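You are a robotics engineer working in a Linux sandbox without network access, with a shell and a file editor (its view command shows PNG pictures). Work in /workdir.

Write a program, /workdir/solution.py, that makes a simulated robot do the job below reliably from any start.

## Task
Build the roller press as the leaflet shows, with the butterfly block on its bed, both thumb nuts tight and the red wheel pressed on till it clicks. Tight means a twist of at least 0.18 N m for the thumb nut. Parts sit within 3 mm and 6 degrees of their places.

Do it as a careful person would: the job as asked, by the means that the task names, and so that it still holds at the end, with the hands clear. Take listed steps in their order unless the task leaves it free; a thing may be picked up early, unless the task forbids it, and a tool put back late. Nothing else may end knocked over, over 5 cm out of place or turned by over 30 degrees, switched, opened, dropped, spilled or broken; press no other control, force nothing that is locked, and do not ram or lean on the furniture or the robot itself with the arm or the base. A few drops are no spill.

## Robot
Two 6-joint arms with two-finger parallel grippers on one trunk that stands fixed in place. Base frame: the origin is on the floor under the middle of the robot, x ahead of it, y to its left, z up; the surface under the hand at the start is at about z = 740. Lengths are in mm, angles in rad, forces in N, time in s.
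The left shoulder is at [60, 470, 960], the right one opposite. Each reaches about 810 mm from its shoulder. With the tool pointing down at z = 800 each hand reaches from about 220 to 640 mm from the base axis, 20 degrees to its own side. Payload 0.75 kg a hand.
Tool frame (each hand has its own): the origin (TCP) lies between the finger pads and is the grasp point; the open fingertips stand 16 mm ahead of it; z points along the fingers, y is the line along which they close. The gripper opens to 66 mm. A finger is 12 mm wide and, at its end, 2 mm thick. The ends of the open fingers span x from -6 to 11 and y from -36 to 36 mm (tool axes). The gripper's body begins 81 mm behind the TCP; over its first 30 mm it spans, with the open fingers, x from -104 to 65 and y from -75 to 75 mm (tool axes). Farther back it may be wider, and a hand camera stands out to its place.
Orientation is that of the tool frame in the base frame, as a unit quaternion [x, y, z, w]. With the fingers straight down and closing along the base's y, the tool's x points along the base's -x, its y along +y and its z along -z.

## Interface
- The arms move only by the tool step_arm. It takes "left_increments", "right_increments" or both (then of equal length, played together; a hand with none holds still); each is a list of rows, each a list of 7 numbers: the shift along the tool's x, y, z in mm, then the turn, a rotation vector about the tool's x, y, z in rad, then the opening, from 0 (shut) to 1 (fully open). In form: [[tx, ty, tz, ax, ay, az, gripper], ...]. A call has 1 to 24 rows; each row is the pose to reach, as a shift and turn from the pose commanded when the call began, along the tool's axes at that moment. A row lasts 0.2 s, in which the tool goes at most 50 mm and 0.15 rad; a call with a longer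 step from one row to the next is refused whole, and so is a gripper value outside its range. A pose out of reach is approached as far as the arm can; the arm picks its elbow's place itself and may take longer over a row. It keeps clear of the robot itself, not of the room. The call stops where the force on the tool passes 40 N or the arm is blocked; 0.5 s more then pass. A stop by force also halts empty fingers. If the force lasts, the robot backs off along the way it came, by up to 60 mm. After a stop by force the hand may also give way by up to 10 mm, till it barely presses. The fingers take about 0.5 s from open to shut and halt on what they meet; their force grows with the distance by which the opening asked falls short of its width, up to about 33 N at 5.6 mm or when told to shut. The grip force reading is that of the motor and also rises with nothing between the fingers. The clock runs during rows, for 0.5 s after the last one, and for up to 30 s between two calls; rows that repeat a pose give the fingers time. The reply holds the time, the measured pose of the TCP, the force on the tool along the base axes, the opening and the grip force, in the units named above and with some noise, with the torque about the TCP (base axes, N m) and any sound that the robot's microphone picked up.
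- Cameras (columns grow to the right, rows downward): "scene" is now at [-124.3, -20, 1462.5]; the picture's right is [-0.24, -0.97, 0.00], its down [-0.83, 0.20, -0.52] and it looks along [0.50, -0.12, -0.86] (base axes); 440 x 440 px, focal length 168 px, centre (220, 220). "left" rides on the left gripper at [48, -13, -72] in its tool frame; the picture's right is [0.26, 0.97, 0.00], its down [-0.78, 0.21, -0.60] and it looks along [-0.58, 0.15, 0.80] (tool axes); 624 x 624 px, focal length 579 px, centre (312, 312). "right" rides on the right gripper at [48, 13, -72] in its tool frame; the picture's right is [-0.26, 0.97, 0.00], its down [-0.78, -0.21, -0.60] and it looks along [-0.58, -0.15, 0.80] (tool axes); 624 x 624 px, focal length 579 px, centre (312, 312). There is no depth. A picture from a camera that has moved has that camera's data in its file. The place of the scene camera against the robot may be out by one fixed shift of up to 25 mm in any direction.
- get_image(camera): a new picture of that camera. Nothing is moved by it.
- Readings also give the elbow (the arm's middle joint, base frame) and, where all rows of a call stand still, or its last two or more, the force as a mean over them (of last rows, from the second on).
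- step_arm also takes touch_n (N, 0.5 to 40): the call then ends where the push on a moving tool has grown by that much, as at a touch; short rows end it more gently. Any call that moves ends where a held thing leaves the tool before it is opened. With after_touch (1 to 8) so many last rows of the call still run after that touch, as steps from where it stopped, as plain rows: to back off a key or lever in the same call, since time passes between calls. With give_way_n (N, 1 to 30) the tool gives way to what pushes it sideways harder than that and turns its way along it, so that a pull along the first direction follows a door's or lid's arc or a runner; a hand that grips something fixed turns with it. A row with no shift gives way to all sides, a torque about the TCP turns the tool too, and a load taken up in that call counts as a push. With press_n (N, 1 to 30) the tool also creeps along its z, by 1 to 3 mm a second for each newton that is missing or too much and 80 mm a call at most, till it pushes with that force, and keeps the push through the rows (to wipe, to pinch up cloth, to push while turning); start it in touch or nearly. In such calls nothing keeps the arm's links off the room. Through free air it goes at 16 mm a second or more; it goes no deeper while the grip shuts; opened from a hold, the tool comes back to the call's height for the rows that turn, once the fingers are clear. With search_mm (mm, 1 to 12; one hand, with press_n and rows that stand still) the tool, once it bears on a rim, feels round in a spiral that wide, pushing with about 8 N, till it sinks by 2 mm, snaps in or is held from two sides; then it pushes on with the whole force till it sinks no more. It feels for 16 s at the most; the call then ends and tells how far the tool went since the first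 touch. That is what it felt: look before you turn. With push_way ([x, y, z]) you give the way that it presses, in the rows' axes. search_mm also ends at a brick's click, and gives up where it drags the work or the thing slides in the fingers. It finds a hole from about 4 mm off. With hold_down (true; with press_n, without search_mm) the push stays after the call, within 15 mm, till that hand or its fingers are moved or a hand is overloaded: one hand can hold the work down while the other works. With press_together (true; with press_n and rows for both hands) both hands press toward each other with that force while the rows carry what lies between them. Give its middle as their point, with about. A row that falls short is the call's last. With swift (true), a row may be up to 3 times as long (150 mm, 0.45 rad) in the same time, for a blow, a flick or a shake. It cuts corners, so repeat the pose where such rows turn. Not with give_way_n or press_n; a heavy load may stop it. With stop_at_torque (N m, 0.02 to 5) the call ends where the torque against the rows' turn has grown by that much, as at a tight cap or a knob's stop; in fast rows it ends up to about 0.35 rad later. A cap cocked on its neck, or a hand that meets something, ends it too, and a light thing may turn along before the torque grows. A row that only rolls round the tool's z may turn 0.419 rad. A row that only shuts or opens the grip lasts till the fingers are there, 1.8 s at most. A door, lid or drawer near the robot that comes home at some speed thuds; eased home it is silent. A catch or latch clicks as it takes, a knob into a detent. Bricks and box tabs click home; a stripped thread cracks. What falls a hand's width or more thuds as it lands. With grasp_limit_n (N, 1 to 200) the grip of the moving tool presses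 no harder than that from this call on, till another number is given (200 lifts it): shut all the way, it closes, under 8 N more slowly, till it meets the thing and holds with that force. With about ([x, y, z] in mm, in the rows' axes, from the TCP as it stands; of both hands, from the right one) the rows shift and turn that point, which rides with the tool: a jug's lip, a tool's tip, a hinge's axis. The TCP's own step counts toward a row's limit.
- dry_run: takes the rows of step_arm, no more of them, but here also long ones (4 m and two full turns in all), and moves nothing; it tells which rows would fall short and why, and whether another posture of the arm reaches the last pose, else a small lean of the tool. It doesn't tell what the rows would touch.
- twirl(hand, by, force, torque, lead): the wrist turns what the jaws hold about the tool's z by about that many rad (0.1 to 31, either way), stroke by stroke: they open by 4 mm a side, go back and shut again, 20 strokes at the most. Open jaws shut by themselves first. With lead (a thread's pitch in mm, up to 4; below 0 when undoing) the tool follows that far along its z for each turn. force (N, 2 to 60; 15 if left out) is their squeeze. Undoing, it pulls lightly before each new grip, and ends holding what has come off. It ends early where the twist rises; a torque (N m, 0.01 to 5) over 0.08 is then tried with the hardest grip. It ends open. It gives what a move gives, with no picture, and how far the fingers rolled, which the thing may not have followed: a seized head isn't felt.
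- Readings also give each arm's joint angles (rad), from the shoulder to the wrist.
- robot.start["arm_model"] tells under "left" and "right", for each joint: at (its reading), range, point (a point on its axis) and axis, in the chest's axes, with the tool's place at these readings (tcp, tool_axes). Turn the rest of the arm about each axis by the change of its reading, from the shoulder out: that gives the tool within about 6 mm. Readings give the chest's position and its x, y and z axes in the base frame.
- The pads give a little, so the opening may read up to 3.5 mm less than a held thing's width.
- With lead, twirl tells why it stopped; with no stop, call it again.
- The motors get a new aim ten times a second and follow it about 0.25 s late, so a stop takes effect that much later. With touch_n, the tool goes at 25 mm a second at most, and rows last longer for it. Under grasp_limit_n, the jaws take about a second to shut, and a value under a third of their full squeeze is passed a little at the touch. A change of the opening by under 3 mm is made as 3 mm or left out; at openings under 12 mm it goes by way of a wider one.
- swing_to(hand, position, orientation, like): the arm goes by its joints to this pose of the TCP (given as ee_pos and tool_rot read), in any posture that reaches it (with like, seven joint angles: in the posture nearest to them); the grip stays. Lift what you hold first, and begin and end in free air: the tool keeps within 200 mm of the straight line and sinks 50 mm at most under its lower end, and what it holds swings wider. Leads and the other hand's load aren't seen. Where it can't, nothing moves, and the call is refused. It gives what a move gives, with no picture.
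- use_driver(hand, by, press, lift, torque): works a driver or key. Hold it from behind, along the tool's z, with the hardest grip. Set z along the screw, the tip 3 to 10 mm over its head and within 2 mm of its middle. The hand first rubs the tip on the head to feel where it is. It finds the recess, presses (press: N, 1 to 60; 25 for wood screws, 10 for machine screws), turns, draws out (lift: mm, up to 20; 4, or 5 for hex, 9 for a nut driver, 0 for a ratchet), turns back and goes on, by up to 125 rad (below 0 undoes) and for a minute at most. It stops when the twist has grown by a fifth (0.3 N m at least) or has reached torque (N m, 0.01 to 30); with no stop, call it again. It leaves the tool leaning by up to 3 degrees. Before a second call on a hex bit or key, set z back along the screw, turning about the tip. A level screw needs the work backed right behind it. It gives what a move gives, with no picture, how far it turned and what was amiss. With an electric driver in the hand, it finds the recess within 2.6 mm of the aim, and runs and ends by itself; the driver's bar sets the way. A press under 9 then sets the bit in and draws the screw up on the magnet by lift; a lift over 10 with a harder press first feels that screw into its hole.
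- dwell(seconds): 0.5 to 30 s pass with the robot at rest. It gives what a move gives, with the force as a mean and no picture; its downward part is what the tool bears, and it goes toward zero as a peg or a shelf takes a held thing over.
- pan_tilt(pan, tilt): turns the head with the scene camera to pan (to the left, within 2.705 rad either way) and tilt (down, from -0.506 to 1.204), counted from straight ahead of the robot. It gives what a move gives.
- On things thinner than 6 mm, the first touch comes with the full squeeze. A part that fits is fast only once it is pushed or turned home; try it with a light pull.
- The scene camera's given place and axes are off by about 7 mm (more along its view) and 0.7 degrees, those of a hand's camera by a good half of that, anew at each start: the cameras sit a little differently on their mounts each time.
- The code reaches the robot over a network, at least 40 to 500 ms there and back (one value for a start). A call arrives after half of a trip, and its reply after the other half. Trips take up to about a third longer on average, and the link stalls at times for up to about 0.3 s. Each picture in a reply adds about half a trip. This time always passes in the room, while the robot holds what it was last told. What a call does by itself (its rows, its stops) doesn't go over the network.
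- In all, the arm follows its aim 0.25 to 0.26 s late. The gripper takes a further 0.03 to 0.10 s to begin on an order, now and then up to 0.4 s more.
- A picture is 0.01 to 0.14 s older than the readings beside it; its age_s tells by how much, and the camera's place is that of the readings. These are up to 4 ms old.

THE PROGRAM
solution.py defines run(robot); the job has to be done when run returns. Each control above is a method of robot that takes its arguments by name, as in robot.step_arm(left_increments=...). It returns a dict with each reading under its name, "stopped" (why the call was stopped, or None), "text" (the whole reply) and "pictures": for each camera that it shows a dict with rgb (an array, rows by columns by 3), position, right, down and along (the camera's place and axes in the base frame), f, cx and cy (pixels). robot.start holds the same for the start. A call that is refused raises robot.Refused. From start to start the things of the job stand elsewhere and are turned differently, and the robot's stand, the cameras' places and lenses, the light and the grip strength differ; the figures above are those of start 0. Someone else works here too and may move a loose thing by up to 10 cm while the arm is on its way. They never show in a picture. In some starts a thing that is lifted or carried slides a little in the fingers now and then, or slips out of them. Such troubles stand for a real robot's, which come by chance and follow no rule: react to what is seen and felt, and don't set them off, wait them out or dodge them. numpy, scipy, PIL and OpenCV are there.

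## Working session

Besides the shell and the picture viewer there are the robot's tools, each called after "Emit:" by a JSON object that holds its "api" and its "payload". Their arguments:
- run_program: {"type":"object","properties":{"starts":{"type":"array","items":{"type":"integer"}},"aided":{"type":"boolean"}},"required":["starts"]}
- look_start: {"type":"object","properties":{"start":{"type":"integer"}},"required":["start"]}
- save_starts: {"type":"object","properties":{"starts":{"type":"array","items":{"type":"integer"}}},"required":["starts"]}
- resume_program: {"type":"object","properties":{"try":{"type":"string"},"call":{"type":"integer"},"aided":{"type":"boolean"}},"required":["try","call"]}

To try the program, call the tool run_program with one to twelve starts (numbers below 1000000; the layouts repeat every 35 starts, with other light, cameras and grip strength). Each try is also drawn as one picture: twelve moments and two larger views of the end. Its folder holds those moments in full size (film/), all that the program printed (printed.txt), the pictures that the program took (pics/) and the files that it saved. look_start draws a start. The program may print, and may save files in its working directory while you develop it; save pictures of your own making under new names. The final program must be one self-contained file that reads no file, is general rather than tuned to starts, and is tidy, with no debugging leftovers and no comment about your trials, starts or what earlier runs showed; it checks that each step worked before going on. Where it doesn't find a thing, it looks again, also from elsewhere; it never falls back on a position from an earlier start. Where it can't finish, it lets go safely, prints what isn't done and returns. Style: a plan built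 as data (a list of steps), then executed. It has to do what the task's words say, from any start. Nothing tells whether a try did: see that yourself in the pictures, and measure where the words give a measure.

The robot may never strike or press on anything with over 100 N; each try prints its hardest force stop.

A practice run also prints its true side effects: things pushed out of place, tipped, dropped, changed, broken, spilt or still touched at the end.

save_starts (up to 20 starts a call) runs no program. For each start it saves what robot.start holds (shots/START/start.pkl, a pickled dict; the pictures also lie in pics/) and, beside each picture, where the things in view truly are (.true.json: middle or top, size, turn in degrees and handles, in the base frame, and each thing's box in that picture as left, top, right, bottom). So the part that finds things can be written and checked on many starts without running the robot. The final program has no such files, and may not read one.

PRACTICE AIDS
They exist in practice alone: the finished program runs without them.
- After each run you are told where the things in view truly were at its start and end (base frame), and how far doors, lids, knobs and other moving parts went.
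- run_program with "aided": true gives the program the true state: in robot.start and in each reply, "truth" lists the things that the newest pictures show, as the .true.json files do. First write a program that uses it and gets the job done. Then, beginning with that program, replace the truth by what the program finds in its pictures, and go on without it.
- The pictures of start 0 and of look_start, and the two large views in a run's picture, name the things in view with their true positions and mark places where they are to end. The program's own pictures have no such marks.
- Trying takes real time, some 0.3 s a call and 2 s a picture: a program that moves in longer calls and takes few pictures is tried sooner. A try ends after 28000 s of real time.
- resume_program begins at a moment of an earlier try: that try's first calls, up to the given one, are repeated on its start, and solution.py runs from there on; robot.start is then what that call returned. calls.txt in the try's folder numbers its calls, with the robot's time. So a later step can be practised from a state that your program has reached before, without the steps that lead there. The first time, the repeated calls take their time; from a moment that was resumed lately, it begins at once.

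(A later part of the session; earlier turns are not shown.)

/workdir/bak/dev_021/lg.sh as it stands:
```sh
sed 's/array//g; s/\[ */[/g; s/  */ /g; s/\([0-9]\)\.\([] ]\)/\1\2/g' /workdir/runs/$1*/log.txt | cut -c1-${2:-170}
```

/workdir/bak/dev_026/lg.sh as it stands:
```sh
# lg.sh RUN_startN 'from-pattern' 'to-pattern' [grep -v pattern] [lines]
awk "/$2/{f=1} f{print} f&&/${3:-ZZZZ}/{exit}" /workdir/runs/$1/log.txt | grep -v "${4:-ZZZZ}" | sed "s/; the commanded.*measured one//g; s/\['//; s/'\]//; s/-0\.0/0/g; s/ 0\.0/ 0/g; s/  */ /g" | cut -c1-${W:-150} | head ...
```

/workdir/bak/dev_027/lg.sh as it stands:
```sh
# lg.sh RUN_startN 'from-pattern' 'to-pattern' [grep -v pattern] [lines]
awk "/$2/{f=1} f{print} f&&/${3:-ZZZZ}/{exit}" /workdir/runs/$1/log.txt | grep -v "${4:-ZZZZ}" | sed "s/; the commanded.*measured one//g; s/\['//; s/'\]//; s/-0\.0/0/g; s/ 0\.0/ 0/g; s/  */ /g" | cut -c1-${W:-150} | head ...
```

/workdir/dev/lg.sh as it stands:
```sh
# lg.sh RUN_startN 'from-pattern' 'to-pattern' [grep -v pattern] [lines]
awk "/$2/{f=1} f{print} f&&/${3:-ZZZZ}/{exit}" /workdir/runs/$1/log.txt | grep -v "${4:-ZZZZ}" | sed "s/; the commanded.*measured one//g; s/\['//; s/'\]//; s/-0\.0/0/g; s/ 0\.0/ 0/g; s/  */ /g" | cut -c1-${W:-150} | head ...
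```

Emit:
{"api": "run_program", "payload": {"starts": [1,2,5,7,8,18,20,33], "aided": true}}

```text
start 1: the program ran to its end; ended at 1357 s after 891 calls; force stops 0; side effects: none; picture: runs/027_start1/film.png
truly, at the start (base frame, mm): press base middle [412.0, -84.0, 805.0], turned 110.0 degrees; slotted cheek middle [502.0, 270.0, 796.0], turned -90.0 degrees; brass bearing middle [281.0, 256.0, 756.0], turned -54.0 degrees; pressure block middle [435.0, -220.0, 753.0], turned -168.0 degrees; bed rest middle [527.0, 110.0, 777.0], turned -90.0 degrees; slotted cheek middle [502.0, 205.0, 796.0], turned -90.0 degrees; brass bearing middle [307.0, 314.0, 754.0], turned -137.0 degrees; pressure block middle [316.0, -364.0, 759.0], turned -62.0 degrees; bed rest middle [472.0, 110.0, 777.0], turned -90.0 degrees; drive roller middle [407.0, 202.0, 761.0], turned 180.0 degrees; top roller middle [347.0, 220.0, 761.0], turned -179.0 degrees; press bed middle [447.0, -295.0, 759.0], turned -90.0 degrees; butterfly printing block middle [709.0, -435.0, 747.0], turned 161.0 degrees; press bridge middle [447.0, -382.0, 758.0], turned 0.0 degrees; thumb nut middle [311.0, -316.0, 753.0], turned -121.0 degrees; thumb nut middle [303.0, -443.0, 753.0], turned -87.0 degrees
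truly, at the end (base frame, mm): press base middle [292.0, -46.0, 805.0], turned 88.0 degrees; slotted cheek middle [293.0, 1.0, 800.0], turned 88.0 degrees; brass bearing middle [291.0, -92.0, 786.0], turned 88.0 degrees; pressure block middle [294.0, 1.0, 835.0], turned 88.0 degrees; slotted cheek middle [291.0, -92.0, 800.0], turned -92.0 degrees; brass bearing middle [294.0, 1.0, 786.0], turned -92.0 degrees; pressure block middle [291.0, -93.0, 835.0], turned 88.0 degrees; bed rest middle [243.0, -44.0, 781.0], turned 88.0 degrees; drive roller middle [293.0, -30.0, 790.0], turned -7.0 degrees; top roller middle [292.0, -45.0, 828.0], turned -180.0 degrees; press bed middle [295.0, -47.0, 811.0], turned 88.0 degrees; butterfly printing block middle [350.0, -49.0, 820.0], turned 88.0 degrees; press bridge middle [292.0, -45.0, 858.0], turned 88.0 degrees; thumb nut middle [311.0, -316.0, 753.0], turned -121.0 degrees; thumb nut middle [279.0, 23.0, 867.0], turned 51.0 degrees; hand wheel middle [342.0, 96.0, 771.0], turned 164.0 degrees
Trying again: the arm fell short of its pose
Trying again: the arm fell short of its pose
Trying again: stopped in row 5 (right hand): the held thing left the tool; the commanded pose is now the measured one
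Trying again: the thumb nut lies otherwise than it seemed
Trying again: no way to grip the thumb nut
Trying again: no way to grip the thumb nut
Trying again: no way to grip the thumb nut
left: 3 fit the thumb nut

start 2: the program ran to its end; ended at 676 s after 339 calls; force stops 0; side effects: none; picture: runs/027_start2/film.png
truly, at the start (base frame, mm): press base middle [449.0, 3.0, 805.0], turned 178.0 degrees; slotted cheek middle [552.0, 320.0, 796.0], turned -90.0 degrees; brass bearing middle [304.0, 205.0, 756.0], turned -54.0 degrees; pressure block middle [480.0, -463.0, 756.0], turned -170.0 degrees; bed rest middle [577.0, 160.0, 777.0], turned -90.0 degrees; slotted cheek middle [552.0, 255.0, 796.0], turned -90.0 degrees; brass bearing middle [316.0, 364.0, 754.0], turned 124.0 degrees; pressure block middle [386.0, -341.0, 759.0], turned -15.0 degrees; bed rest middle [522.0, 160.0, 777.0], turned -90.0 degrees; drive roller middle [457.0, 252.0, 761.0], turned 179.0 degrees; top roller middle [397.0, 270.0, 761.0], turned -179.0 degrees; press bed middle [500.0, -198.0, 754.0], turned -145.0 degrees; butterfly printing block middle [735.0, -359.0, 747.0], turned -25.0 degrees; press bridge middle [497.0, -332.0, 758.0], turned 0.0 degrees; thumb nut middle [341.0, -194.0, 751.0], turned -150.0 degrees; thumb nut middle [399.0, -460.0, 752.0], turned -97.0 degrees
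truly, at the end (base frame, mm): press base middle [318.0, -33.0, 805.0], turned 89.0 degrees; slotted cheek middle [318.0, -80.0, 800.0], turned 89.0 degrees; brass bearing middle [319.0, 14.0, 786.0], turned -91.0 degrees; bed rest middle [577.0, 160.0, 777.0], turned -90.0 degrees; slotted cheek middle [319.0, 14.0, 800.0], turned -91.0 degrees; brass bearing middle [318.0, -80.0, 786.0], turned -92.0 degrees; pressure block middle [386.0, -341.0, 759.0], turned -15.0 degrees; bed rest middle [522.0, 160.0, 777.0], turned -90.0 degrees; drive roller middle [319.0, -12.0, 790.0], turned -1.0 degrees; top roller middle [397.0, 270.0, 761.0], turned 175.0 degrees; press bed middle [488.0, -213.0, 755.0], turned -122.0 degrees; butterfly printing block middle [735.0, -359.0, 747.0], turned -25.0 degrees; press bridge middle [497.0, -332.0, 758.0], turned 0.0 degrees; hand wheel middle [392.0, 146.0, 771.0], turned 164.0 degrees; fittings board middle [452.0, -330.0, 746.0], turned -90.0 degrees; roller board middle [452.0, 230.0, 747.0], turned -90.0 degrees
Trying again: stopped in row 4 (left hand): the held thing left the tool; the commanded pose is now the measured one
Trying again: a pose is out of reach
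Trying again: a pose is out of reach
Trying again: a pose is out of reach
Trying again: a pose is out of reach
Trying again: a pose is out of reach
Trying again: a pose is out of reach
left: 16 fit the drive roller

start 5: the program ran to its end; ended at 1565 s after 1047 calls; force stops 0; side effects: none; picture: runs/027_start5/film.png
truly, at the start (base frame, mm): press base middle [535.0, -116.0, 805.0], turned -16.0 degrees; slotted cheek middle [552.0, 270.0, 796.0], turned -90.0 degrees; brass bearing middle [458.0, 65.0, 756.0], turned 129.0 degrees; pressure block middle [366.0, -301.0, 759.0], turned 167.0 degrees; bed rest middle [577.0, 110.0, 777.0], turned -90.0 degrees; slotted cheek middle [552.0, 205.0, 796.0], turned -90.0 degrees; brass bearing middle [291.0, 183.0, 753.0], turned -19.0 degrees; pressure block middle [350.0, -226.0, 753.0], turned 15.0 degrees; bed rest middle [522.0, 110.0, 777.0], turned -90.0 degrees; drive roller middle [457.0, 202.0, 761.0], turned 179.0 degrees; top roller middle [397.0, 220.0, 761.0], turned -180.0 degrees; press bed middle [497.0, -295.0, 759.0], turned -90.0 degrees; butterfly printing block middle [710.0, -426.0, 747.0], turned -133.0 degrees; press bridge middle [497.0, -382.0, 758.0], turned 0.0 degrees; thumb nut middle [362.0, -482.0, 753.0], turned 4.0 degrees; thumb nut middle [437.0, -479.0, 753.0], turned 13.0 degrees
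truly, at the end (base frame, mm): press base middle [313.0, -68.0, 805.0], turned -91.0 degrees; slotted cheek middle [313.0, -115.0, 800.0], turned 89.0 degrees; slotted cheek middle [314.0, -21.0, 800.0], turned -91.0 degrees; brass bearing middle [313.0, -20.0, 786.0], turned 89.0 degrees; drive roller middle [313.0, -84.0, 790.0], turned -1.0 degrees; top roller middle [313.0, -68.0, 828.0], turned -1.0 degrees; press bed middle [312.0, -67.0, 811.0], turned -91.0 degrees; butterfly printing block middle [256.0, -66.0, 820.0], turned -91.0 degrees; press bridge middle [314.0, -68.0, 858.0], turned -91.0 degrees; thumb nut middle [298.0, 0.0, 874.0], turned -81.0 degrees; thumb nut middle [328.0, -136.0, 867.0], turned 171.0 degrees; hand wheel middle [392.0, 96.0, 771.0], turned 1.0 degrees; fittings board middle [452.0, -380.0, 746.0], turned -90.0 degrees; roller board middle [453.0, 180.0, 747.0], turned -90.0 degrees
Trying again: a pose is out of reach
Trying again: the butterfly block does not sit right
Trying again: the bridge does not sit right
Trying again: the thumb nut is not between the fingers
Trying again: stopped in row 9 (right hand): the held thing left the tool; the commanded pose is now the measured one
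Trying again: the hand does not get to the thumb nut
Trying again: the hand does not get to the thumb nut
Trying again: the thumb nut is not between the fingers
left: 3 fit the thumb nut

start 7: the program ran to its end; ended at 1425 s after 842 calls; force stops 0; side effects: none; picture: runs/027_start7/film.png
truly, at the start (base frame, mm): press base middle [503.0, -46.0, 805.0], turned -166.0 degrees; slotted cheek middle [545.0, 333.0, 796.0], turned -89.0 degrees; brass bearing middle [323.0, 104.0, 754.0], turned -65.0 degrees; pressure block middle [367.0, -419.0, 759.0], turned -145.0 degrees; bed rest middle [573.0, 173.0, 777.0], turned -89.0 degrees; slotted cheek middle [546.0, 268.0, 796.0], turned -89.0 degrees; brass bearing middle [454.0, 117.0, 756.0], turned -57.0 degrees; pressure block middle [380.0, -190.0, 750.0], turned 121.0 degrees; bed rest middle [518.0, 172.0, 777.0], turned -89.0 degrees; drive roller middle [451.0, 263.0, 761.0], turned 180.0 degrees; top roller middle [391.0, 280.0, 761.0], turned -179.0 degrees; press bed middle [497.0, -245.0, 759.0], turned -90.0 degrees; butterfly printing block middle [586.0, -436.0, 753.0], turned -61.0 degrees; press bridge middle [497.0, -332.0, 758.0], turned 0.0 degrees; thumb nut middle [496.0, -170.0, 747.0], turned -73.0 degrees; thumb nut middle [445.0, -509.0, 747.0], turned -175.0 degrees
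truly, at the end (base frame, mm): press base middle [303.0, -37.0, 805.0], turned 80.0 degrees; slotted cheek middle [295.0, -83.0, 800.0], turned 80.0 degrees; brass bearing middle [311.0, 10.0, 786.0], turned -100.0 degrees; pressure block middle [367.0, -419.0, 759.0], turned -145.0 degrees; bed rest middle [352.0, -45.0, 781.0], turned -99.0 degrees; slotted cheek middle [311.0, 10.0, 800.0], turned -100.0 degrees; brass bearing middle [295.0, -83.0, 786.0], turned 80.0 degrees; pressure block middle [380.0, -190.0, 750.0], turned 90.0 degrees; bed rest middle [253.0, -28.0, 781.0], turned -100.0 degrees; drive roller middle [306.0, -18.0, 790.0], turned -10.0 degrees; top roller middle [390.0, 280.0, 761.0], turned 1.0 degrees; press bed middle [304.0, -37.0, 811.0], turned 80.0 degrees; butterfly printing block middle [352.0, -263.0, 753.0], turned -1.0 degrees; press bridge middle [497.0, -332.0, 758.0], turned 0.0 degrees; thumb nut middle [496.0, -170.0, 747.0], turned -73.0 degrees; thumb nut middle [445.0, -509.0, 747.0], turned -175.0 degrees
Trying again: the drive roller does not sit right
Trying again: no way to grip the butterfly block
Trying again: no way to grip the butterfly block
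Trying again: no way to grip the butterfly block
Trying again: no way to grip the butterfly block
left: 12 fit the butterfly block

start 8: the program ran to its end; ended at 879 s after 497 calls; force stops 0; side effects: none; picture: runs/027_start8/film.png
truly, at the start (base frame, mm): press base middle [531.0, -43.0, 805.0], turned 157.0 degrees; slotted cheek middle [639.0, 348.0, 796.0], turned -86.0 degrees; brass bearing middle [491.0, 203.0, 756.0], turned 96.0 degrees; pressure block middle [456.0, -514.0, 753.0], turned -109.0 degrees; bed rest middle [675.0, 190.0, 777.0], turned -86.0 degrees; slotted cheek middle [643.0, 283.0, 796.0], turned -86.0 degrees; brass bearing middle [394.0, 133.0, 754.0], turned -108.0 degrees; pressure block middle [577.0, -182.0, 753.0], turned 48.0 degrees; bed rest middle [620.0, 186.0, 777.0], turned -86.0 degrees; drive roller middle [549.0, 273.0, 761.0], turned -177.0 degrees; top roller middle [488.0, 287.0, 761.0], turned -175.0 degrees; press bed middle [597.0, -245.0, 759.0], turned -90.0 degrees; butterfly printing block middle [665.0, -463.0, 752.0], turned 162.0 degrees; press bridge middle [597.0, -332.0, 758.0], turned 0.0 degrees; thumb nut middle [592.0, -449.0, 753.0], turned 22.0 degrees; hand wheel middle [491.0, 162.0, 771.0], turned 170.0 degrees
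truly, at the end (base frame, mm): press base middle [412.0, -82.0, 805.0], turned 153.0 degrees; slotted cheek middle [455.0, -103.0, 800.0], turned 154.0 degrees; pressure block middle [456.0, -514.0, 753.0], turned -109.0 degrees; bed rest middle [413.0, 56.0, 746.0], turned -20.0 degrees; slotted cheek middle [370.0, -61.0, 800.0], turned 153.0 degrees; bed rest middle [390.0, -127.0, 781.0], turned 153.0 degrees; drive roller middle [398.0, -74.0, 790.0], turned -117.0 degrees; top roller middle [487.0, 287.0, 761.0], turned -176.0 degrees; press bed middle [597.0, -245.0, 759.0], turned -90.0 degrees; butterfly printing block middle [665.0, -463.0, 752.0], turned 162.0 degrees; press bridge middle [597.0, -332.0, 758.0], turned 0.0 degrees; thumb nut middle [592.0, -449.0, 753.0], turned 22.0 degrees; thumb nut middle [453.0, -461.0, 752.0], turned 30.0 degrees; hand wheel middle [491.0, 163.0, 771.0], turned -176.0 degrees; fittings board middle [552.0, -330.0, 746.0], turned -90.0 degrees; roller board middle [544.0, 251.0, 747.0], turned -86.0 degrees
Trying again: the hand does not get to the base
Trying again: the bed rest has slid in the fingers
Trying again: no way to grip the bed rest
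Trying again: no way to grip the bed rest
Trying again: no way to grip the bed rest
left: 14 fit the bed rest

start 18: the program ran to its end; ended at 1338 s after 899 calls; force stops 0; side effects: none; picture: runs/027_start18/film.png
truly, at the start (base frame, mm): press base middle [435.0, -43.0, 805.0], turned -139.0 degrees; slotted cheek middle [552.0, 320.0, 796.0], turned -90.0 degrees; brass bearing middle [317.0, 362.0, 754.0], turned 93.0 degrees; pressure block middle [482.0, -415.0, 759.0], turned -90.0 degrees; bed rest middle [577.0, 160.0, 777.0], turned -90.0 degrees; slotted cheek middle [552.0, 255.0, 796.0], turned -90.0 degrees; brass bearing middle [447.0, 364.0, 754.0], turned 2.0 degrees; pressure block middle [517.0, -502.0, 753.0], turned -23.0 degrees; bed rest middle [522.0, 160.0, 777.0], turned -90.0 degrees; drive roller middle [457.0, 252.0, 761.0], turned 179.0 degrees; top roller middle [397.0, 270.0, 761.0], turned -179.0 degrees; press bed middle [520.0, -258.0, 759.0], turned -87.0 degrees; butterfly printing block middle [673.0, -384.0, 747.0], turned -137.0 degrees; press bridge middle [497.0, -332.0, 758.0], turned 0.0 degrees; thumb nut middle [423.0, -482.0, 747.0], turned -8.0 degrees; thumb nut middle [362.0, -526.0, 747.0], turned -122.0 degrees
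truly, at the end (base frame, mm): press base middle [318.0, -37.0, 805.0], turned -81.0 degrees; slotted cheek middle [311.0, 9.0, 800.0], turned -81.0 degrees; bed rest middle [269.0, -45.0, 781.0], turned -81.0 degrees; slotted cheek middle [326.0, -83.0, 800.0], turned -81.0 degrees; drive roller middle [321.0, -56.0, 790.0], turned 9.0 degrees; top roller middle [319.0, -38.0, 828.0], turned -178.0 degrees; press bed middle [318.0, -37.0, 811.0], turned -81.0 degrees; butterfly printing block middle [263.0, -45.0, 820.0], turned -81.0 degrees; press bridge middle [319.0, -36.0, 858.0], turned 99.0 degrees; thumb nut middle [292.0, 28.0, 874.0], turned 11.0 degrees; thumb nut middle [345.0, -102.0, 867.0], turned 123.0 degrees; hand wheel middle [392.0, 146.0, 771.0], turned 1.0 degrees; fittings board middle [452.0, -330.0, 746.0], turned -90.0 degrees; roller board middle [453.0, 230.0, 747.0], turned -90.0 degrees
Trying again: stopped in row 6 (right hand): the held thing left the tool; the commanded pose is now the measured one
Trying again: the bridge does not sit right
Trying again: stopped in row 5 (right hand): the held thing left the tool; the commanded pose is now the measured one
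Trying again: stopped in row 9 (right hand): the held thing left the tool; the commanded pose is now the measured one
Trying again: stopped in row 4 (right hand): the held thing left the tool; the commanded pose is now the measured one
Trying again: the hand does not get to the thumb nut
Trying again: the hand does not get to the thumb nut
left: 3 fit the thumb nut

start 20: the program ran to its end; ended at 1169 s after 731 calls; force stops 0; side effects: none; picture: runs/027_start20/film.png
truly, at the start (base frame, mm): press base middle [393.0, -159.0, 805.0], turned -158.0 degrees; slotted cheek middle [502.0, 220.0, 796.0], turned -90.0 degrees; brass bearing middle [420.0, 266.0, 753.0], turned 102.0 degrees; pressure block middle [381.0, -513.0, 759.0], turned 72.0 degrees; bed rest middle [527.0, 60.0, 777.0], turned -90.0 degrees; slotted cheek middle [502.0, 155.0, 796.0], turned -90.0 degrees; brass bearing middle [290.0, 146.0, 756.0], turned -93.0 degrees; pressure block middle [292.0, -603.0, 753.0], turned -2.0 degrees; bed rest middle [472.0, 60.0, 777.0], turned -90.0 degrees; drive roller middle [407.0, 152.0, 761.0], turned 179.0 degrees; top roller middle [347.0, 170.0, 761.0], turned -179.0 degrees; press bed middle [466.0, -321.0, 759.0], turned -90.0 degrees; butterfly printing block middle [599.0, -486.0, 747.0], turned -57.0 degrees; press bridge middle [428.0, -425.0, 758.0], turned 0.0 degrees; thumb nut middle [298.0, -424.0, 753.0], turned 25.0 degrees; thumb nut middle [287.0, -499.0, 753.0], turned -154.0 degrees
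truly, at the end (base frame, mm): press base middle [314.0, -93.0, 805.0], turned -91.0 degrees; slotted cheek middle [315.0, -45.0, 800.0], turned 89.0 degrees; brass bearing middle [315.0, -45.0, 786.0], turned -91.0 degrees; pressure block middle [315.0, -45.0, 835.0], turned 89.0 degrees; bed rest middle [264.0, -91.0, 781.0], turned -91.0 degrees; slotted cheek middle [313.0, -140.0, 800.0], turned -92.0 degrees; brass bearing middle [313.0, -140.0, 786.0], turned 89.0 degrees; pressure block middle [313.0, -139.0, 835.0], turned -91.0 degrees; bed rest middle [364.0, -93.0, 781.0], turned -91.0 degrees; drive roller middle [313.0, -112.0, 790.0], turned -1.0 degrees; top roller middle [315.0, -92.0, 828.0], turned -1.0 degrees; press bed middle [312.0, -92.0, 811.0], turned -91.0 degrees; butterfly printing block middle [256.0, -90.0, 820.0], turned -91.0 degrees; press bridge middle [428.0, -425.0, 758.0], turned 0.0 degrees; thumb nut middle [298.0, -424.0, 753.0], turned 25.0 degrees; thumb nut middle [287.0, -499.0, 753.0], turned -154.0 degrees
Trying again: the bed rest does not sit right
Trying again: the pressure block does not sit right
Trying again: no way to grip the pressure block
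Trying again: no way to grip the pressure block
Trying again: no way to grip the pressure block
left: 7 fit the pressure block

start 33: the program ran to its end; ended at 1147 s after 794 calls; force stops 0; side effects: none; picture: runs/027_start33/film.png
truly, at the start (base frame, mm): press base middle [474.0, -56.0, 805.0], turned -136.0 degrees; slotted cheek middle [545.0, 319.0, 796.0], turned -93.0 degrees; brass bearing middle [301.0, 266.0, 756.0], turned -137.0 degrees; pressure block middle [350.0, -465.0, 756.0], turned 157.0 degrees; bed rest middle [562.0, 157.0, 777.0], turned -93.0 degrees; slotted cheek middle [542.0, 254.0, 796.0], turned -93.0 degrees; brass bearing middle [365.0, 104.0, 754.0], turned 172.0 degrees; pressure block middle [503.0, -528.0, 753.0], turned -29.0 degrees; bed rest middle [507.0, 160.0, 777.0], turned -93.0 degrees; drive roller middle [447.0, 255.0, 761.0], turned 176.0 degrees; top roller middle [388.0, 276.0, 761.0], turned 178.0 degrees; press bed middle [497.0, -245.0, 759.0], turned -90.0 degrees; butterfly printing block middle [672.0, -423.0, 747.0], turned 40.0 degrees; press bridge middle [497.0, -332.0, 758.0], turned 0.0 degrees; thumb nut middle [441.0, -511.0, 747.0], turned -127.0 degrees; thumb nut middle [344.0, -304.0, 753.0], turned -171.0 degrees
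truly, at the end (base frame, mm): press base middle [305.0, -38.0, 805.0], turned -99.0 degrees; slotted cheek middle [313.0, 9.0, 800.0], turned -99.0 degrees; brass bearing middle [313.0, 9.0, 786.0], turned -100.0 degrees; pressure block middle [350.0, -465.0, 756.0], turned 157.0 degrees; bed rest middle [256.0, -29.0, 781.0], turned -100.0 degrees; slotted cheek middle [298.0, -84.0, 800.0], turned -99.0 degrees; brass bearing middle [297.0, -84.0, 786.0], turned -99.0 degrees; pressure block middle [503.0, -528.0, 753.0], turned -29.0 degrees; bed rest middle [355.0, -45.0, 781.0], turned -99.0 degrees; drive roller middle [302.0, -56.0, 790.0], turned -9.0 degrees; top roller middle [389.0, 276.0, 761.0], turned -3.0 degrees; press bed middle [304.0, -37.0, 811.0], turned -100.0 degrees; butterfly printing block middle [353.0, -241.0, 753.0], turned 0.0 degrees; press bridge middle [498.0, -332.0, 758.0], turned 0.0 degrees; thumb nut middle [441.0, -511.0, 747.0], turned -127.0 degrees; thumb nut middle [345.0, -303.0, 753.0], turned -171.0 degrees
Trying again: no way to grip the butterfly block
Trying again: no way to grip the butterfly block
Trying again: no way to grip the butterfly block
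Trying again: no way to grip the butterfly block
left: 12 fit the butterfly block
```

```bash
cd /workdir/dev; python3 sum.py 027; W=150 sh lg.sh 027_start1 'STEP 13' 'XXXX' 'CHECK' 400 | awk '/roll/{n++; if(n>22 && n<36) next} {print}' | head -150
```

```text
1 Fr!99!101@249|che0 laa+|che1 laaaaa+|bea2 la+|bea3 la+|dri4 la+(-1.7 -0.2 0.3)|bed5 laa+|bed6 la+|bed7 r!450F|bed7 Fra+|but8 rSa+^be^be|top9 la+(1.3 0.3 0.3) ?|pre10 ra+^ch ?|pre11 rRRaR+R ?|bri12 ra+^br|thu13 rRRaR+sRsRsRsRsRsRsRTR|thu14 r!884|thu14 !885|thu14 !886|thu14 !887 T1343
2 FFFr@269|che0 la+|che1 lSaa+|bea2 la^ch+|bea3 l!245F|bea3 la+|dri4 la+SS!324!327!330!333!336!339 T676
5 Fr@239|che0 la+|che1 la+|bea2 ra+|bea3 lra+|dri4 la+|bed5 la+|bed6 l!373|bed6 lraaaaa+|bed7 ra+|but8 ra+^bu!556|but8 r^be|top9 la+ ?|bed7 r|pre10 ra+ ?|pre11 ra+ ?|bri12 ra+!778|bri12 r|thu13 ra+!832|thu13 r^thssssssssT|thu14 ra+!1006|thu14 l!1018|thu14 l!1028|thu14 l!1041 T1555
7 Fr@258|che0 laa+|che1 la+|bea2 l^ch^cha+|bea3 la+|dri4 laaa+!333|dri4 r|bed5 laaaa+|bed6 laa+|bed7 ra+|but8 rrrr!608|but8 rrrr!694|but8 rrrr!770|but8 rrrr!840 T1418
8 r!90r@270|che0 la+|che1 lraaaa+|bea2 l^ch^cha+|bea3 lra+|dri4 la+(-1.7 -0.6 0.3)|bed5 lra+|bed6 lS!480|bed6 !481|bed6 !482|bed6 !483 T870
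18 r@176|che0 la+|che1 la+|bea2 la+|bea3 la+|dri4 la+(1.4 -0.4 0.3)|bed5 la+^be(1.4 0.3 -0.7)|bed6 laaaaaa+(-0.8 -1.5 -0.2)|bed7 ra+|but8 ra+|top9 la+ ?^be|pre10 raS+ ?|pre11 rSa+(-0.1 1.5 -0.4) ?|bri12 r!581F|bri12 Fra+!636|bri12 r|thu13 ra+!686|thu13 r^thsssssssT|thu14 ra+!866!867|thu14 l!883|thu14 l!893 T1329
20 FFr@250|che0 laa+|che1 la+|bea2 lra+^ch|bea3 lra+^ch|dri4 la+(1.4 -0.7 0.4)|bed5 la+^be!391|bed5 r^be|bed6 la+|bed7 ra+|but8 ra+|top9 la+ ?|pre10 ra+ ?^to|top9 r(-1.5 0.7 1.7)|pre11 r^ch^chaa+S^ch!724|pre11 !725|pre11 !726|pre11 !727 T1157
33 FFF[('bearing', 1), ('bed rest', 1)]r@249|che0 laaaa+|che1 laa+|bea2 laaaa+|bea3 la+|dri4 la+(1.3 0.0 0.4)|bed5 la+|bed6 la+|bed7 ra+|but8 rrrr!581|but8 rrrr!650|but8 rrrr!719|but8 rrrr!790 T1135
[718 1101] STEP 13 thumb nut
[718 1101] take right thumb nut lean 3 w 25 306.0 -443.5 750.1 -2.8 -0.2 9.5
[721 1108] exam thumb nut e74 p94 s100 u8 307.0 -445.8 749.4 -1.2 1.4 -80.1
[726 1126] see r thumb e38 p94 s100 u5 307.0 -445.8 749.4 -1.2 1.4 -80.1
[729 1130] took 24.7 0.4 0.2 0 0.2 -0.2 -0.4
[731 1132] see r thumb e53 p91 s88 u1 307.4 -445.5 770.4 -0.5 -1.5 114.6
[735 1144] see r thumb e56 p96 s88 u1 off 1.7 -0.2 24.2 0.9 -0.1 0.2
[739 1154] RETRIEVE 294.7 -47.0 742.0 0 0 88.4
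[739 1154] see l base e28 p70 s50 u2 | thumb e74 p93 s59 u5 off 2.7 -0.6 22.5 0.9 -0.3 0.2
[740 1154] see r base e75 p100 s11 u2 | thumb e57 p95 s88 u1 off 2.3 -0.6 22.7 1.0 -0.4 0.3
[740 1154] attend eyes 2 q 1.1 0.7 1.0 0.1 1.4 0.9
[741 1156] bring 17 off -1.5 -0.1 13.0 0.4 0.5 -0.2 F 4.2 12.1 -1.0 w 24.5
[742 1156] RETRIEVE 294.6 -46.7 742.0 0 0 88.4
[742 1156] see l base e23 p70 s48 u1 | thumb e77 p96 s66 u3 off -1.5 -0.1 12.9 0.4 0.5 -0.2
[743 1156] see r base e79 p100 s11 u1 | thumb e57 p97 s88 u0 off -1.6 -0.2 12.9 0.3 0.5 -0.2
[744 1159] adv off 0 0.7 9.5 0.3 0 -0.2 F -0.3 0.1 11.0 w 24.5
[745 1159] RETRIEVE 294.5 -46.7 742.0 0 0 88.3
[745 1159] see l base e24 p70 s48 u1 | thumb e73 p98 s58 u3 off 0 0.6 8.9 -1.1 -0.2 -0.2
[746 1159] see r base e79 p100 s10 u1 | thumb e55 p96 s88 u0 off -0.1 0.7 8.6 -1.1 -0.3 0.1
[746 1159] ENTERED thumb nut 0 0 0
[748 1163] roll -0.96 q -0.951 tw 008 w 24.5 F 0.6 -0.2 -2.2 | -0.5 0.1 31.8 179.8 0.5 -149.8
[749 1165] roll -2.80 q -2.796 tw 041 w 24.5 F 0.2 -1.8 -1.1 | -0.1 -0.1 33.2 -179.6 -0.1 -44.0
[752 1170] roll 00 q 012 tw 050 w 25.0 F -0.8 -1.9 2.4 | -0.5 0.3 30.7 179.7 0 156.5
[753 1173] roll 2.80 q 2.791 tw 027 w 25.0 F 2.6 3.7 4.5 | 0.4 0.2 29.8 -179.6 -0.2 -4.1
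[753 1173] stroke False
[756 1178] roll 00 q 005 tw 012 w 33.8 F -2.1 -2.3 -2.4 | 0.1 -0.2 29.6 179.8 0 155.6
[757 1180] roll -2.80 q -2.796 tw 003 w 33.8 F 1.9 4.2 0 | 0.5 -0.1 30.9 -179.7 0 -44.0
[758 1180] RETRIEVE 294.4 -46.6 742.0 0 0 88.1
[758 1180] see l base e25 p70 s48 u1 | thumb e72 p98 s74 u2 off -0.2 0.7 6.8 -1.5 1.4 0
[759 1180] see r base e50 p100 s8 u1 | thumb e46 p93 s100 u0 off -0.1 0.2 6.7 -1.3 1.3 0
[764 1189] roll 00 q 012 tw 015 w 25.4 F 0.2 -0.2 5.5 | -0.1 0.1 25.9 179.9 0 156.3
[765 1192] roll 2.80 q 2.787 tw 036 w 25.4 F 2.3 4.7 4.2 | 0.1 0 23.4 -179.9 0 -4.0
[765 1192] stroke False
[768 1196] roll 01 q 003 tw 024 w 33.6 F 4.1 7.6 -0.3 | 0 -0.5 23.5 -179.9 0 155.9
[769 1198] roll -2.80 q -2.796 tw 008 w 33.6 F 1.0 0.6 -1.3 | 0.5 -0.2 24.7 180.0 0 -44.1
[770 1198] RETRIEVE 294.5 -46.7 742.0 0 0 88.4
[770 1198] see l base e24 p70 s48 u1 | thumb e68 p98 s68 u0 off -0.3 0.2 5.5 -1.4 1.9 0
[771 1198] see r base e52 p100 s10 u1 | thumb e47 p93 s100 u3 off -0.4 0.2 5.5 -0.7 1.9 0
[774 1204] roll 00 q 012 tw 035 w 25.0 F 2.0 2.1 5.6 | 0.1 0.1 23.1 -179.8 -0.2 156.5
[775 1207] roll 2.80 q 2.793 tw 041 w 25.0 F -0.1 0.9 3.6 | -0.1 0.3 22.4 179.9 0.3 -4.2
[775 1207] stroke False
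[778 1211] roll 00 q 000 tw 037 w 33.8 F 0.8 1.9 -1.3 | 0.1 0.3 22.9 -179.8 -0.3 155.9
[779 1214] roll -2.80 q -2.794 tw 029 w 33.8 F 0.6 0.9 -1.1 | -0.4 0.4 23.1 179.7 0.3 -44.0
[780 1214] RETRIEVE 294.5 -46.5 742.0 0 0 88.4
[780 1214] see l base e25 p70 s48 u0 | thumb e71 p98 s64 u0 off -0.5 0.2 4.6 -1.1 1.4 0
[781 1214] see r base e57 p89 s9 u1 | thumb e45 p93 s100 u1 off -0.3 0.1 4.5 -1.1 1.4 0
[786 1222] roll 00 q 007 tw 026 w 25.7 F 0 0 4.1 | 0.2 0.2 25.8 -179.8 0.2 156.4
[787 1224] roll 2.80 q 2.793 tw 026 w 25.7 F 2.3 3.0 6.0 | -0.1 0.1 25.3 179.8 -0.1 -4.0
[787 1224] stroke False
[790 1230] roll 00 q 009 tw 015 w 33.6 F -1.0 -3.2 -1.2 | -0.1 -0.5 26.3 -179.7 0.2 155.5
[791 1232] roll -2.80 q -2.796 tw 040 w 33.6 F 0.5 0.7 -1.0 | -0.2 0.1 26.4 179.8 -0.2 -43.8
[792 1232] RETRIEVE 294.3 -46.6 742.0 0 0 88.2
[792 1232] see l base e24 p70 s48 u0 | thumb e74 p99 s70 u0 off -0.4 0.1 3.4 -1.3 1.6 0
[793 1232] see r base e55 p96 s9 u1 | thumb e57 p88 s100 u8 off 0.2 -0.5 3.7 -0.9 0.6 0
[798 1240] roll 00 q 005 tw 001 w 25.0 F -2.7 -4.3 4.3 | -0.8 0.6 23.2 -179.8 -0.6 156.3
[799 1243] roll 2.80 q 2.796 tw 014 w 25.0 F -0.9 -0.2 3.2 | 1.1 -0.1 22.1 179.8 0.3 -4.2
[799 1243] stroke False
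[802 1248] roll 00 q 005 tw 003 w 34.1 F 1.9 5.3 0.5 | 1.7 -0.4 22.9 -179.6 0 155.8
[803 1250] roll -2.80 q -2.796 tw 006 w 34.1 F 3.4 6.3 -0.1 | 1.3 -0.7 22.1 179.5 -0.2 -43.7
[804 1250] RETRIEVE 294.3 -46.6 742.0 0 0 88.3
[804 1250] see l base e24 p70 s48 u0 | thumb e72 p98 s68 u1 off 0 -0.5 2.5 -1.4 1.5 0
[805 1250] see r base e60 p98 s10 u3 | thumb e49 p91 s100 u4 off -0.1 -0.5 2.8 -0.9 0.8 0
[809 1259] stroke False
[814 1266] RETRIEVE 294.8 -46.2 742.0 0 0 88.5
[814 1266] see l base e25 p70 s47 u1 | thumb e71 p99 s58 u1 off -0.4 -0.6 1.4 -2.0 1.5 0
[815 1266] see r base e61 p96 s10 u1 | thumb e53 p89 s100 u9 off 0.1 -0.4 1.7 -0.9 0.5 0
[829 1282] roll 0.70 q 0.691 tw 055 w 25.0 F -0.4 0.4 3.8 | 0.1 -0.3 20.5 -179.8 -0.2 116.2
[830 1283] roll 1.05 q 1.040 tw 009 w 25.0 F -2.1 -5.7 2.1 | 0.2 0 20.4 -179.6 0 96.3
[831 1284] roll 1.40 q 1.395 tw 008 w 25.0 F 1.0 2.1 5.8 | 0 -0.3 20.1 -179.5 0.1 75.9
[832 1285] roll 1.75 q 1.733 tw 085 w 25.0 F -0.7 -3.5 2.5 | -0.2 -0.1 18.8 -179.6 0.2 56.6
[833 1286] roll 2.10 q 2.080 tw -0.117 w 25.0 F 1.3 2.0 2.8 | 0 0.4 18.8 -179.7 0.4 36.8
[833 1286] stroke True
[836 1291] roll -0.36 q -0.356 tw 012 w 33.8 F 2.7 6.7 0.3 | -0.1 0.1 19.3 -179.8 -0.5 176.4
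[837 1293] roll -2.80 q -2.793 tw 004 w 33.8 F -0.6 -1.1 -1.3 | -0.2 0.3 19.2 179.5 0.3 -44.0
[838 1293] RETRIEVE 294.4 -46.4 742.0 0 0 88.3
[838 1293] see l base e24 p70 s47 u0 | thumb e70 p97 s49 u1 off -0.4 -0.3 0.4 -1.4 1.2 0
[839 1293] see r base e60 p100 s10 u0 | thumb e55 p88 s100 u12 off 0.4 -0.7 0.7 -1.0 -0.5 0
[844 1300] roll -2.76 q -2.766 tw 003 w 24.5 F 3.3 4.6 13.6 | -0.3 0.8 18.3 179.7 0.3 -45.7
[845 1300] roll -2.73 q -2.744 tw 040 w 24.5 F 1.5 4.9 12.8 | -0.6 0.9 17.8 179.6 0.4 -47.0
[846 1301] roll -2.70 q -2.717 tw 088 w 24.5 F 2.7 6.1 12.9 | -0.6 1.0 17.7 179.6 0.4 -48.5
[847 1302] roll -2.67 q -2.693 tw -0.148 w 24.5 F 1.7 3.8 13.5 | -0.6 1.0 17.6 179.6 0.4 -49.9
[848 1303] roll -2.64 q -2.665 tw -0.116 w 24.5 F 2.9 5.7 13.4 | -0.6 1.0 17.6 179.6 0.4 -51.5
[849 1304] roll -2.61 q -2.637 tw -0.168 w 24.5 F 1.2 3.2 13.8 | -0.5 1.0 17.6 179.6 0.4 -53.1
[850 1305] roll -2.58 q -2.604 tw -0.198 w 24.5 F 2.6 5.4 14.4 | -0.5 1.0 17.6 179.6 0.4 -55.0
[851 1306] roll -2.55 q -2.576 tw -0.180 w 24.5 F 1.7 2.8 11.8 | -0.5 1.0 17.6 179.6 0.3 -56.6
[852 1306] roll -2.52 q -2.546 tw -0.166 w 24.5 F 2.4 4.5 13.1 | -0.5 1.1 17.6 179.6 0.4 -58.3
[853 1307] roll -2.49 q -2.519 tw -0.175 w 24.5 F 2.9 4.2 12.4 | -0.5 1.1 17.6 179.6 0.4 -59.9
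[854 1308] roll -2.46 q -2.485 tw -0.210 w 24.5 F 1.6 4.4 12.1 | -0.4 1.1 17.6 179.6 0.4 -61.8
[855 1309] roll -2.43 q -2.457 tw -0.171 w 24.5 F 0.8 3.0 12.1 | -0.4 1.1 17.6 179.6 0.3 -63.4
[856 1310] roll -2.40 q -2.431 tw -0.170 w 24.5 F 1.0 3.7 11.7 | -0.4 1.1 17.5 179.6 0.3 -64.9
[857 1311] roll -2.37 q -2.396 tw -0.228 w 24.5 F 2.1 5.1 13.5 | -0.4 1.2 17.5 179.6 0.3 -66.9
[858 1312] roll -2.34 q -2.367 tw -0.217 w 24.5 F 2.4 5.3 12.6 | -0.4 1.2 17.5 179.6 0.3 -68.6
[859 1312] roll -2.31 q -2.332 tw -0.177 w 24.5 F 2.7 5.3 12.5 | -0.2 1.1 17.5 179.6 0.3 -70.6
[860 1313] roll -2.28 q -2.307 tw -0.178 w 24.5 F 2.7 6.1 11.3 | -0.2 1.1 17.5 179.6 0.3 -72.0
[861 1314] roll -2.25 q -2.276 tw -0.167 w 24.5 F 2.0 4.5 13.0 | -0.2 1.1 17.5 179.6 0.2 -73.8
[862 1315] roll -2.22 q -2.250 tw -0.222 w 24.5 F 0.9 2.3 11.6 | -0.1 1.1 17.5 179.6 0.2 -75.3
[863 1316] roll -2.19 q -2.220 tw -0.229 w 24.2 F 2.0 4.4 12.6 | -0.1 1.1 17.5 179.6 0.2 -77.0
[864 1316] roll -2.16 q -2.192 tw -0.208 w 24.2 F 2.3 3.9 11.3 | -0.1 1.1 17.4 179.6 0.2 -78.6
[865 1317] roll -2.13 q -2.164 tw -0.208 w 24.2 F 2.3 4.7 12.1 | -0.1 1.1 17.4 179.6 0.2 -80.2
[866 1318] roll -2.10 q -2.136 tw -0.220 w 24.2 F 1.6 3.8 12.0 | -0.1 1.1 17.4 179.6 0.2 -81.8
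[867 1319] roll -2.07 q -2.103 tw -0.227 w 24.2 F 2.5 4.1 12.2 | 0 1.1 17.4 179.6 0.2 -83.7
[868 1320] roll -2.04 q -2.073 tw -0.236 w 24.2 F 1.6 4.2 11.8 | 0 1.1 17.4 179.6 0.2 -85.4
[869 1321] roll -2.01 q -2.042 tw -0.248 w 24.2 F 1.2 4.5 11.4 | 0 1.1 17.4 179.6 0.1 -87.2
[870 1322] roll -1.98 q -2.014 tw -0.207 w 24.2 F 2.0 4.5 12.5 | 0 1.1 17.4 179.6 0.1 -88.8
[871 1322] roll -1.95 q -1.984 tw -0.258 w 24.2 F 1.1 3.7 11.1 | 0.1 1.2 17.3 179.6 0.1 -90.5
[872 1323] roll -1.92 q -1.953 tw -0.246 w 24.2 F 1.5 3.8 11.6 | 0.1 1.1 17.0 179.6 0.1 -92.3
[873 1324] roll -1.89 q -1.929 tw -0.256 w 24.2 F 2.0 4.2 12.1 | 0.2 1.1 17.0 179.6 0.1 -93.7
[874 1325] roll -1.86 q -1.899 tw -0.289 w 24.2 F 1.8 4.8 12.0 | 0.2 1.1 17.0 179.6 0.1 -95.4
[875 1326] roll -1.83 q -1.868 tw -0.305 w 24.2 F 4.1 6.8 13.1 | 0.2 1.1 16.9 179.6 0.1 -97.2
[875 1326] TIGHT -0.305
[875 1326] release [] F 4.1 6.8 13.1 w 24.2
[880 1332] RETRIEVE 294.3 -46.6 742.1 0 0 88.5
[880 1332] see l base e24 p70 s48 u0 | thumb e72 p97 s100 u1 off 0.2 -0.2 0.3 -0.6 -0.3 0
[881 1332] see r base none | thumb e67 p98 s100 u7 off 0.2 -0.2 0.4 0.4 -0.7 0
[881 1332] DONE thumb nut off 0.2 -0.2 0.4 0.4 -0.7 0
[881 1332] STEP 14 thumb nut
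[881 1332] take right thumb nut lean 4 w 25 315.2 -317.2 743.9 -2.9 -3.1 49.0
[884 1339] exam thumb nut e53 p94 s100 u7 306.4 -314.4 738.9 14.3 -12.1 99.6
[884 1339] TROUBLE the thumb nut lies otherwise than it seemed
[885 1341] STEP 14 thumb nut
[885 1341] TROUBLE no way to grip the thumb nut
[886 1342] STEP 14 thumb nut
[886 1342] TROUBLE no way to grip the thumb nut
[887 1343] STEP 14 thumb nut
[887 1343] TROUBLE no way to grip the thumb nut
[887 1343] GIVE UP
```

```bash
cd /workdir/dev; cat lg.sh; sed -i 's/s\/-0\\.0\/0\/g/s\/-0\\.0\\b\/0\/g/' lg.sh; grep -A200 "STEP 13" ../runs/027_start5/log.txt | grep -v CHECK | cut -c1-140 | head -22; echo ...; grep -A200 "STEP 14" ../runs/027_start5/log.txt | grep -v CHECK | cut -c1-140 | head -40
```

```text
# lg.sh RUN_startN 'from-pattern' 'to-pattern' [grep -v pattern] [lines]
awk "/$2/{f=1} f{print} f&&/${3:-ZZZZ}/{exit}" /workdir/runs/$1/log.txt | grep -v "${4:-ZZZZ}" | sed "s/; the commanded.*measured one//g; s/\['//; s/'\]//; s/-0\.0/0/g; s/ 0\.0/ 0/g; s/  */ /g" | cut -c1-${W:-150} | head -${5:-60}
[801 1205] STEP 13 thumb nut
[801 1205] take right thumb nut lean 3 w 25 437.8 -480.1 750.4 0.8 -2.4 49.8
[805 1216]   exam thumb nut e57 p92 s100 u1 439.5 -478.7 750.8 -0.3 -0.1 49.8
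[807 1219]   see r thumb e59 p91 s100 u4 439.5 -478.4 750.1 -0.3 -0.5 49.8
[810 1223]   took 24.7 0.0 0.9 -1.0 -0.2 0.1 -0.1
[812 1225]   see r thumb e58 p95 s90 u1 438.2 -477.3 770.3 0.1 1.2 19.6
[817 1242]   see r thumb e56 p99 s90 u0 off 1.9 -3.0 21.6 -0.2 -0.1 -0.1
[821 1251]   see l base e87 p94 s25 u0 | thumb e77 p97 s64 u7 off 1.7 -3.8 18.4 -0.2 -0.5 -0.0
[822 1251]   see r base e84 p95 s26 u2 | thumb e55 p99 s90 u1 off 1.8 -4.0 18.4 -0.3 -0.4 -0.0
[822 1251]   attend eyes 2 q 0.9 0.4 1.6 -0.0 1.2 -1.1
[823 1253]    bring 17 ['off 0.1 -1.4 15.6 -0.1 -0.1 -0.1'] F -3.8 -4.4 -0.1 w 24.7
[824 1253]   see l base e88 p98 s23 u1 | thumb e80 p97 s66 u3 off -0.1 -1.4 15.5 -0.1 -0.2 -0.1
[825 1253]   see r base e84 p95 s25 u4 | thumb e58 p99 s90 u1 off -0.1 -1.2 15.4 -0.1 -0.1 -0.1
[826 1255]    adv ['off 0.0 0.3 8.2 0.1 0.0 -0.1'] F -0.7 0.4 9.1 w 24.7
[827 1255]   see l base e90 p92 s22 u0 | thumb e77 p96 s66 u0 off -0.0 0.2 7.8 0.1 -0.1 -0.1
[828 1255]   see r base e85 p99 s23 u1 | thumb e59 p99 s90 u5 off 0.0 0.4 7.7 0.5 0.7 -0.2
[828 1255]   ENTERED thumb nut 0.0 0.0 0.0
[830 1258]     roll -1.96 q -1.951 tw 0.067 w 16.7 F 4.6 2.1 -4.3 | 4.2 10.0 29.4 179.2 -1.1 76.5
[831 1260]     roll -2.80 q -2.793 tw 0.051 w 16.7 F 7.2 8.5 -2.7 | -2.9 5.8 31.6 179.3 -0.7 125.4
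[832 1261] TROUBLE the thumb nut is not between the fingers
[833 1262] release [] F 2.5 2.2 -0.7 w 17.0
[837 1268] STEP 13 thumb nut
...
[976 1453] STEP 14 thumb nut
[976 1453] take right thumb nut lean 4 w 25 362.3 -481.6 744.8 3.4 -1.5 -149.8
[978 1457]   exam thumb nut e57 p95 s100 u9 362.2 -483.4 749.9 2.5 -1.0 -149.7
[980 1460]   see r thumb e57 p92 s100 u4 361.9 -483.8 749.6 2.4 -1.0 -149.7
[983 1464]   took 24.5 -0.8 0.1 0.4 0.1 -0.1 -0.2
[985 1466]   see r thumb e54 p92 s87 u1 363.0 -484.3 772.0 -0.3 -1.1 -74.7
[989 1478]   see r thumb e55 p96 s88 u3 off 0.2 -0.7 23.5 1.3 1.1 -0.1
[992 1485]   see l base e77 p92 s60 u1 | thumb e85 p98 s64 u9 off -1.9 0.9 21.3 1.3 1.3 -0.1
[993 1485]   see r base e86 p100 s6 u2 | thumb e55 p96 s88 u2 off -1.5 0.9 21.2 1.3 1.3 -0.1
[993 1485]   attend eyes 2 q 1.1 0.7 1.0 -0.0 1.5 -0.1
[994 1487]    bring 17 ['off 0.4 0.5 15.6 0.3 0.0 -0.0'] F -4.7 -9.6 -1.3 w 24.5
[995 1487]   see l base e79 p92 s58 u2 | thumb e72 p98 s68 u2 off 0.4 0.6 15.7 0.2 -0.0 -0.0
[996 1487]   see r base e92 p100 s7 u5 | thumb e53 p96 s88 u2 off 0.5 0.7 15.8 0.1 -0.0 0.0
[997 1489]    adv ['off 0.5 -0.0 8.6 -0.0 0.1 -0.0'] F 3.0 4.0 12.5 w 24.5
[998 1489]   see l base e81 p89 s57 u1 | thumb e77 p99 s67 u1 off -0.3 -0.1 8.3 -0.1 0.5 0.1
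[999 1489]   see r base e93 p100 s8 u2 | thumb e57 p97 s88 u4 off 0.2 0.3 8.2 0.2 0.3 0.1
[999 1489]   ENTERED thumb nut 0.0 0.0 0.0
[1001 1494]     roll -1.46 q -1.449 tw 0.017 w 24.5 F 5.7 10.7 2.4 | 0.7 2.3 31.0 177.7 -0.3 61.3
[1002 1495]     roll -2.80 q -2.793 tw 0.026 w 24.5 F 0.7 2.0 -1.6 | -1.5 0.9 31.8 179.4 1.7 138.5
[1005 1500]     roll 0.00 q -0.012 tw -0.007 w 25.0 F -4.3 -8.9 5.0 | 0.4 -0.5 28.5 179.8 -2.6 -20.9
[1006 1503] step_arm {} STOP:stopped in row 9 (right hand): the held thing left the tool; the commanded pose is now the measured one stopped
[1006 1503] TROUBLE stopped in row 9 (right hand): the held thing left the tool; the commanded pose is now the measured one
[1007 1505] release [] F 5.1 8.5 -1.0 w 0.0
[1013 1517] STEP 14 thumb nut
[1013 1517] take left thumb nut lean 0 w 25 313.4 5.9 868.3 0.2 0.3 -96.2
[1015 1520]   see l thumb e14 p70 s100 u1 off 0.2 0.3 8.2 0.2 0.3 0.1
[1017 1522]   see l thumb e17 p70 s100 u3 off 0.2 0.3 8.2 0.2 0.3 0.1
[1018 1524] TROUBLE the hand does not get to the thumb nut
[1019 1525] release [] F 1.5 -3.1 3.7 w 32.1
[1023 1530] STEP 14 thumb nut
[1023 1530] take left thumb nut lean 0 w 25 313.4 5.9 868.3 0.2 0.3 -96.2
[1025 1533]   see l thumb e9 p70 s100 u0 off 0.2 0.3 8.2 0.2 0.3 0.1
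[1027 1535]   see l thumb e12 p70 s100 u0 off 0.2 0.3 8.2 0.2 0.3 0.1
[1028 1537] TROUBLE the hand does not get to the thumb nut
[1029 1538] release [] F 1.5 -3.3 1.5 w 32.0
[1033 1543] STEP 14 thumb nut
[1033 1543] take left thumb nut lean 0 w 25 313.4 5.9 868.3 0.2 0.3 -96.2
[1035 1546]   see l thumb e8 p70 s100 u1 off 0.2 0.3 8.2 0.2 0.3 0.1
[1037 1548]   see l thumb e9 p70 s100 u2 off 0.2 0.3 8.2 0.2 0.3 0.1
[1039 1551]    adv 0.1 -0.2 -9.9
```

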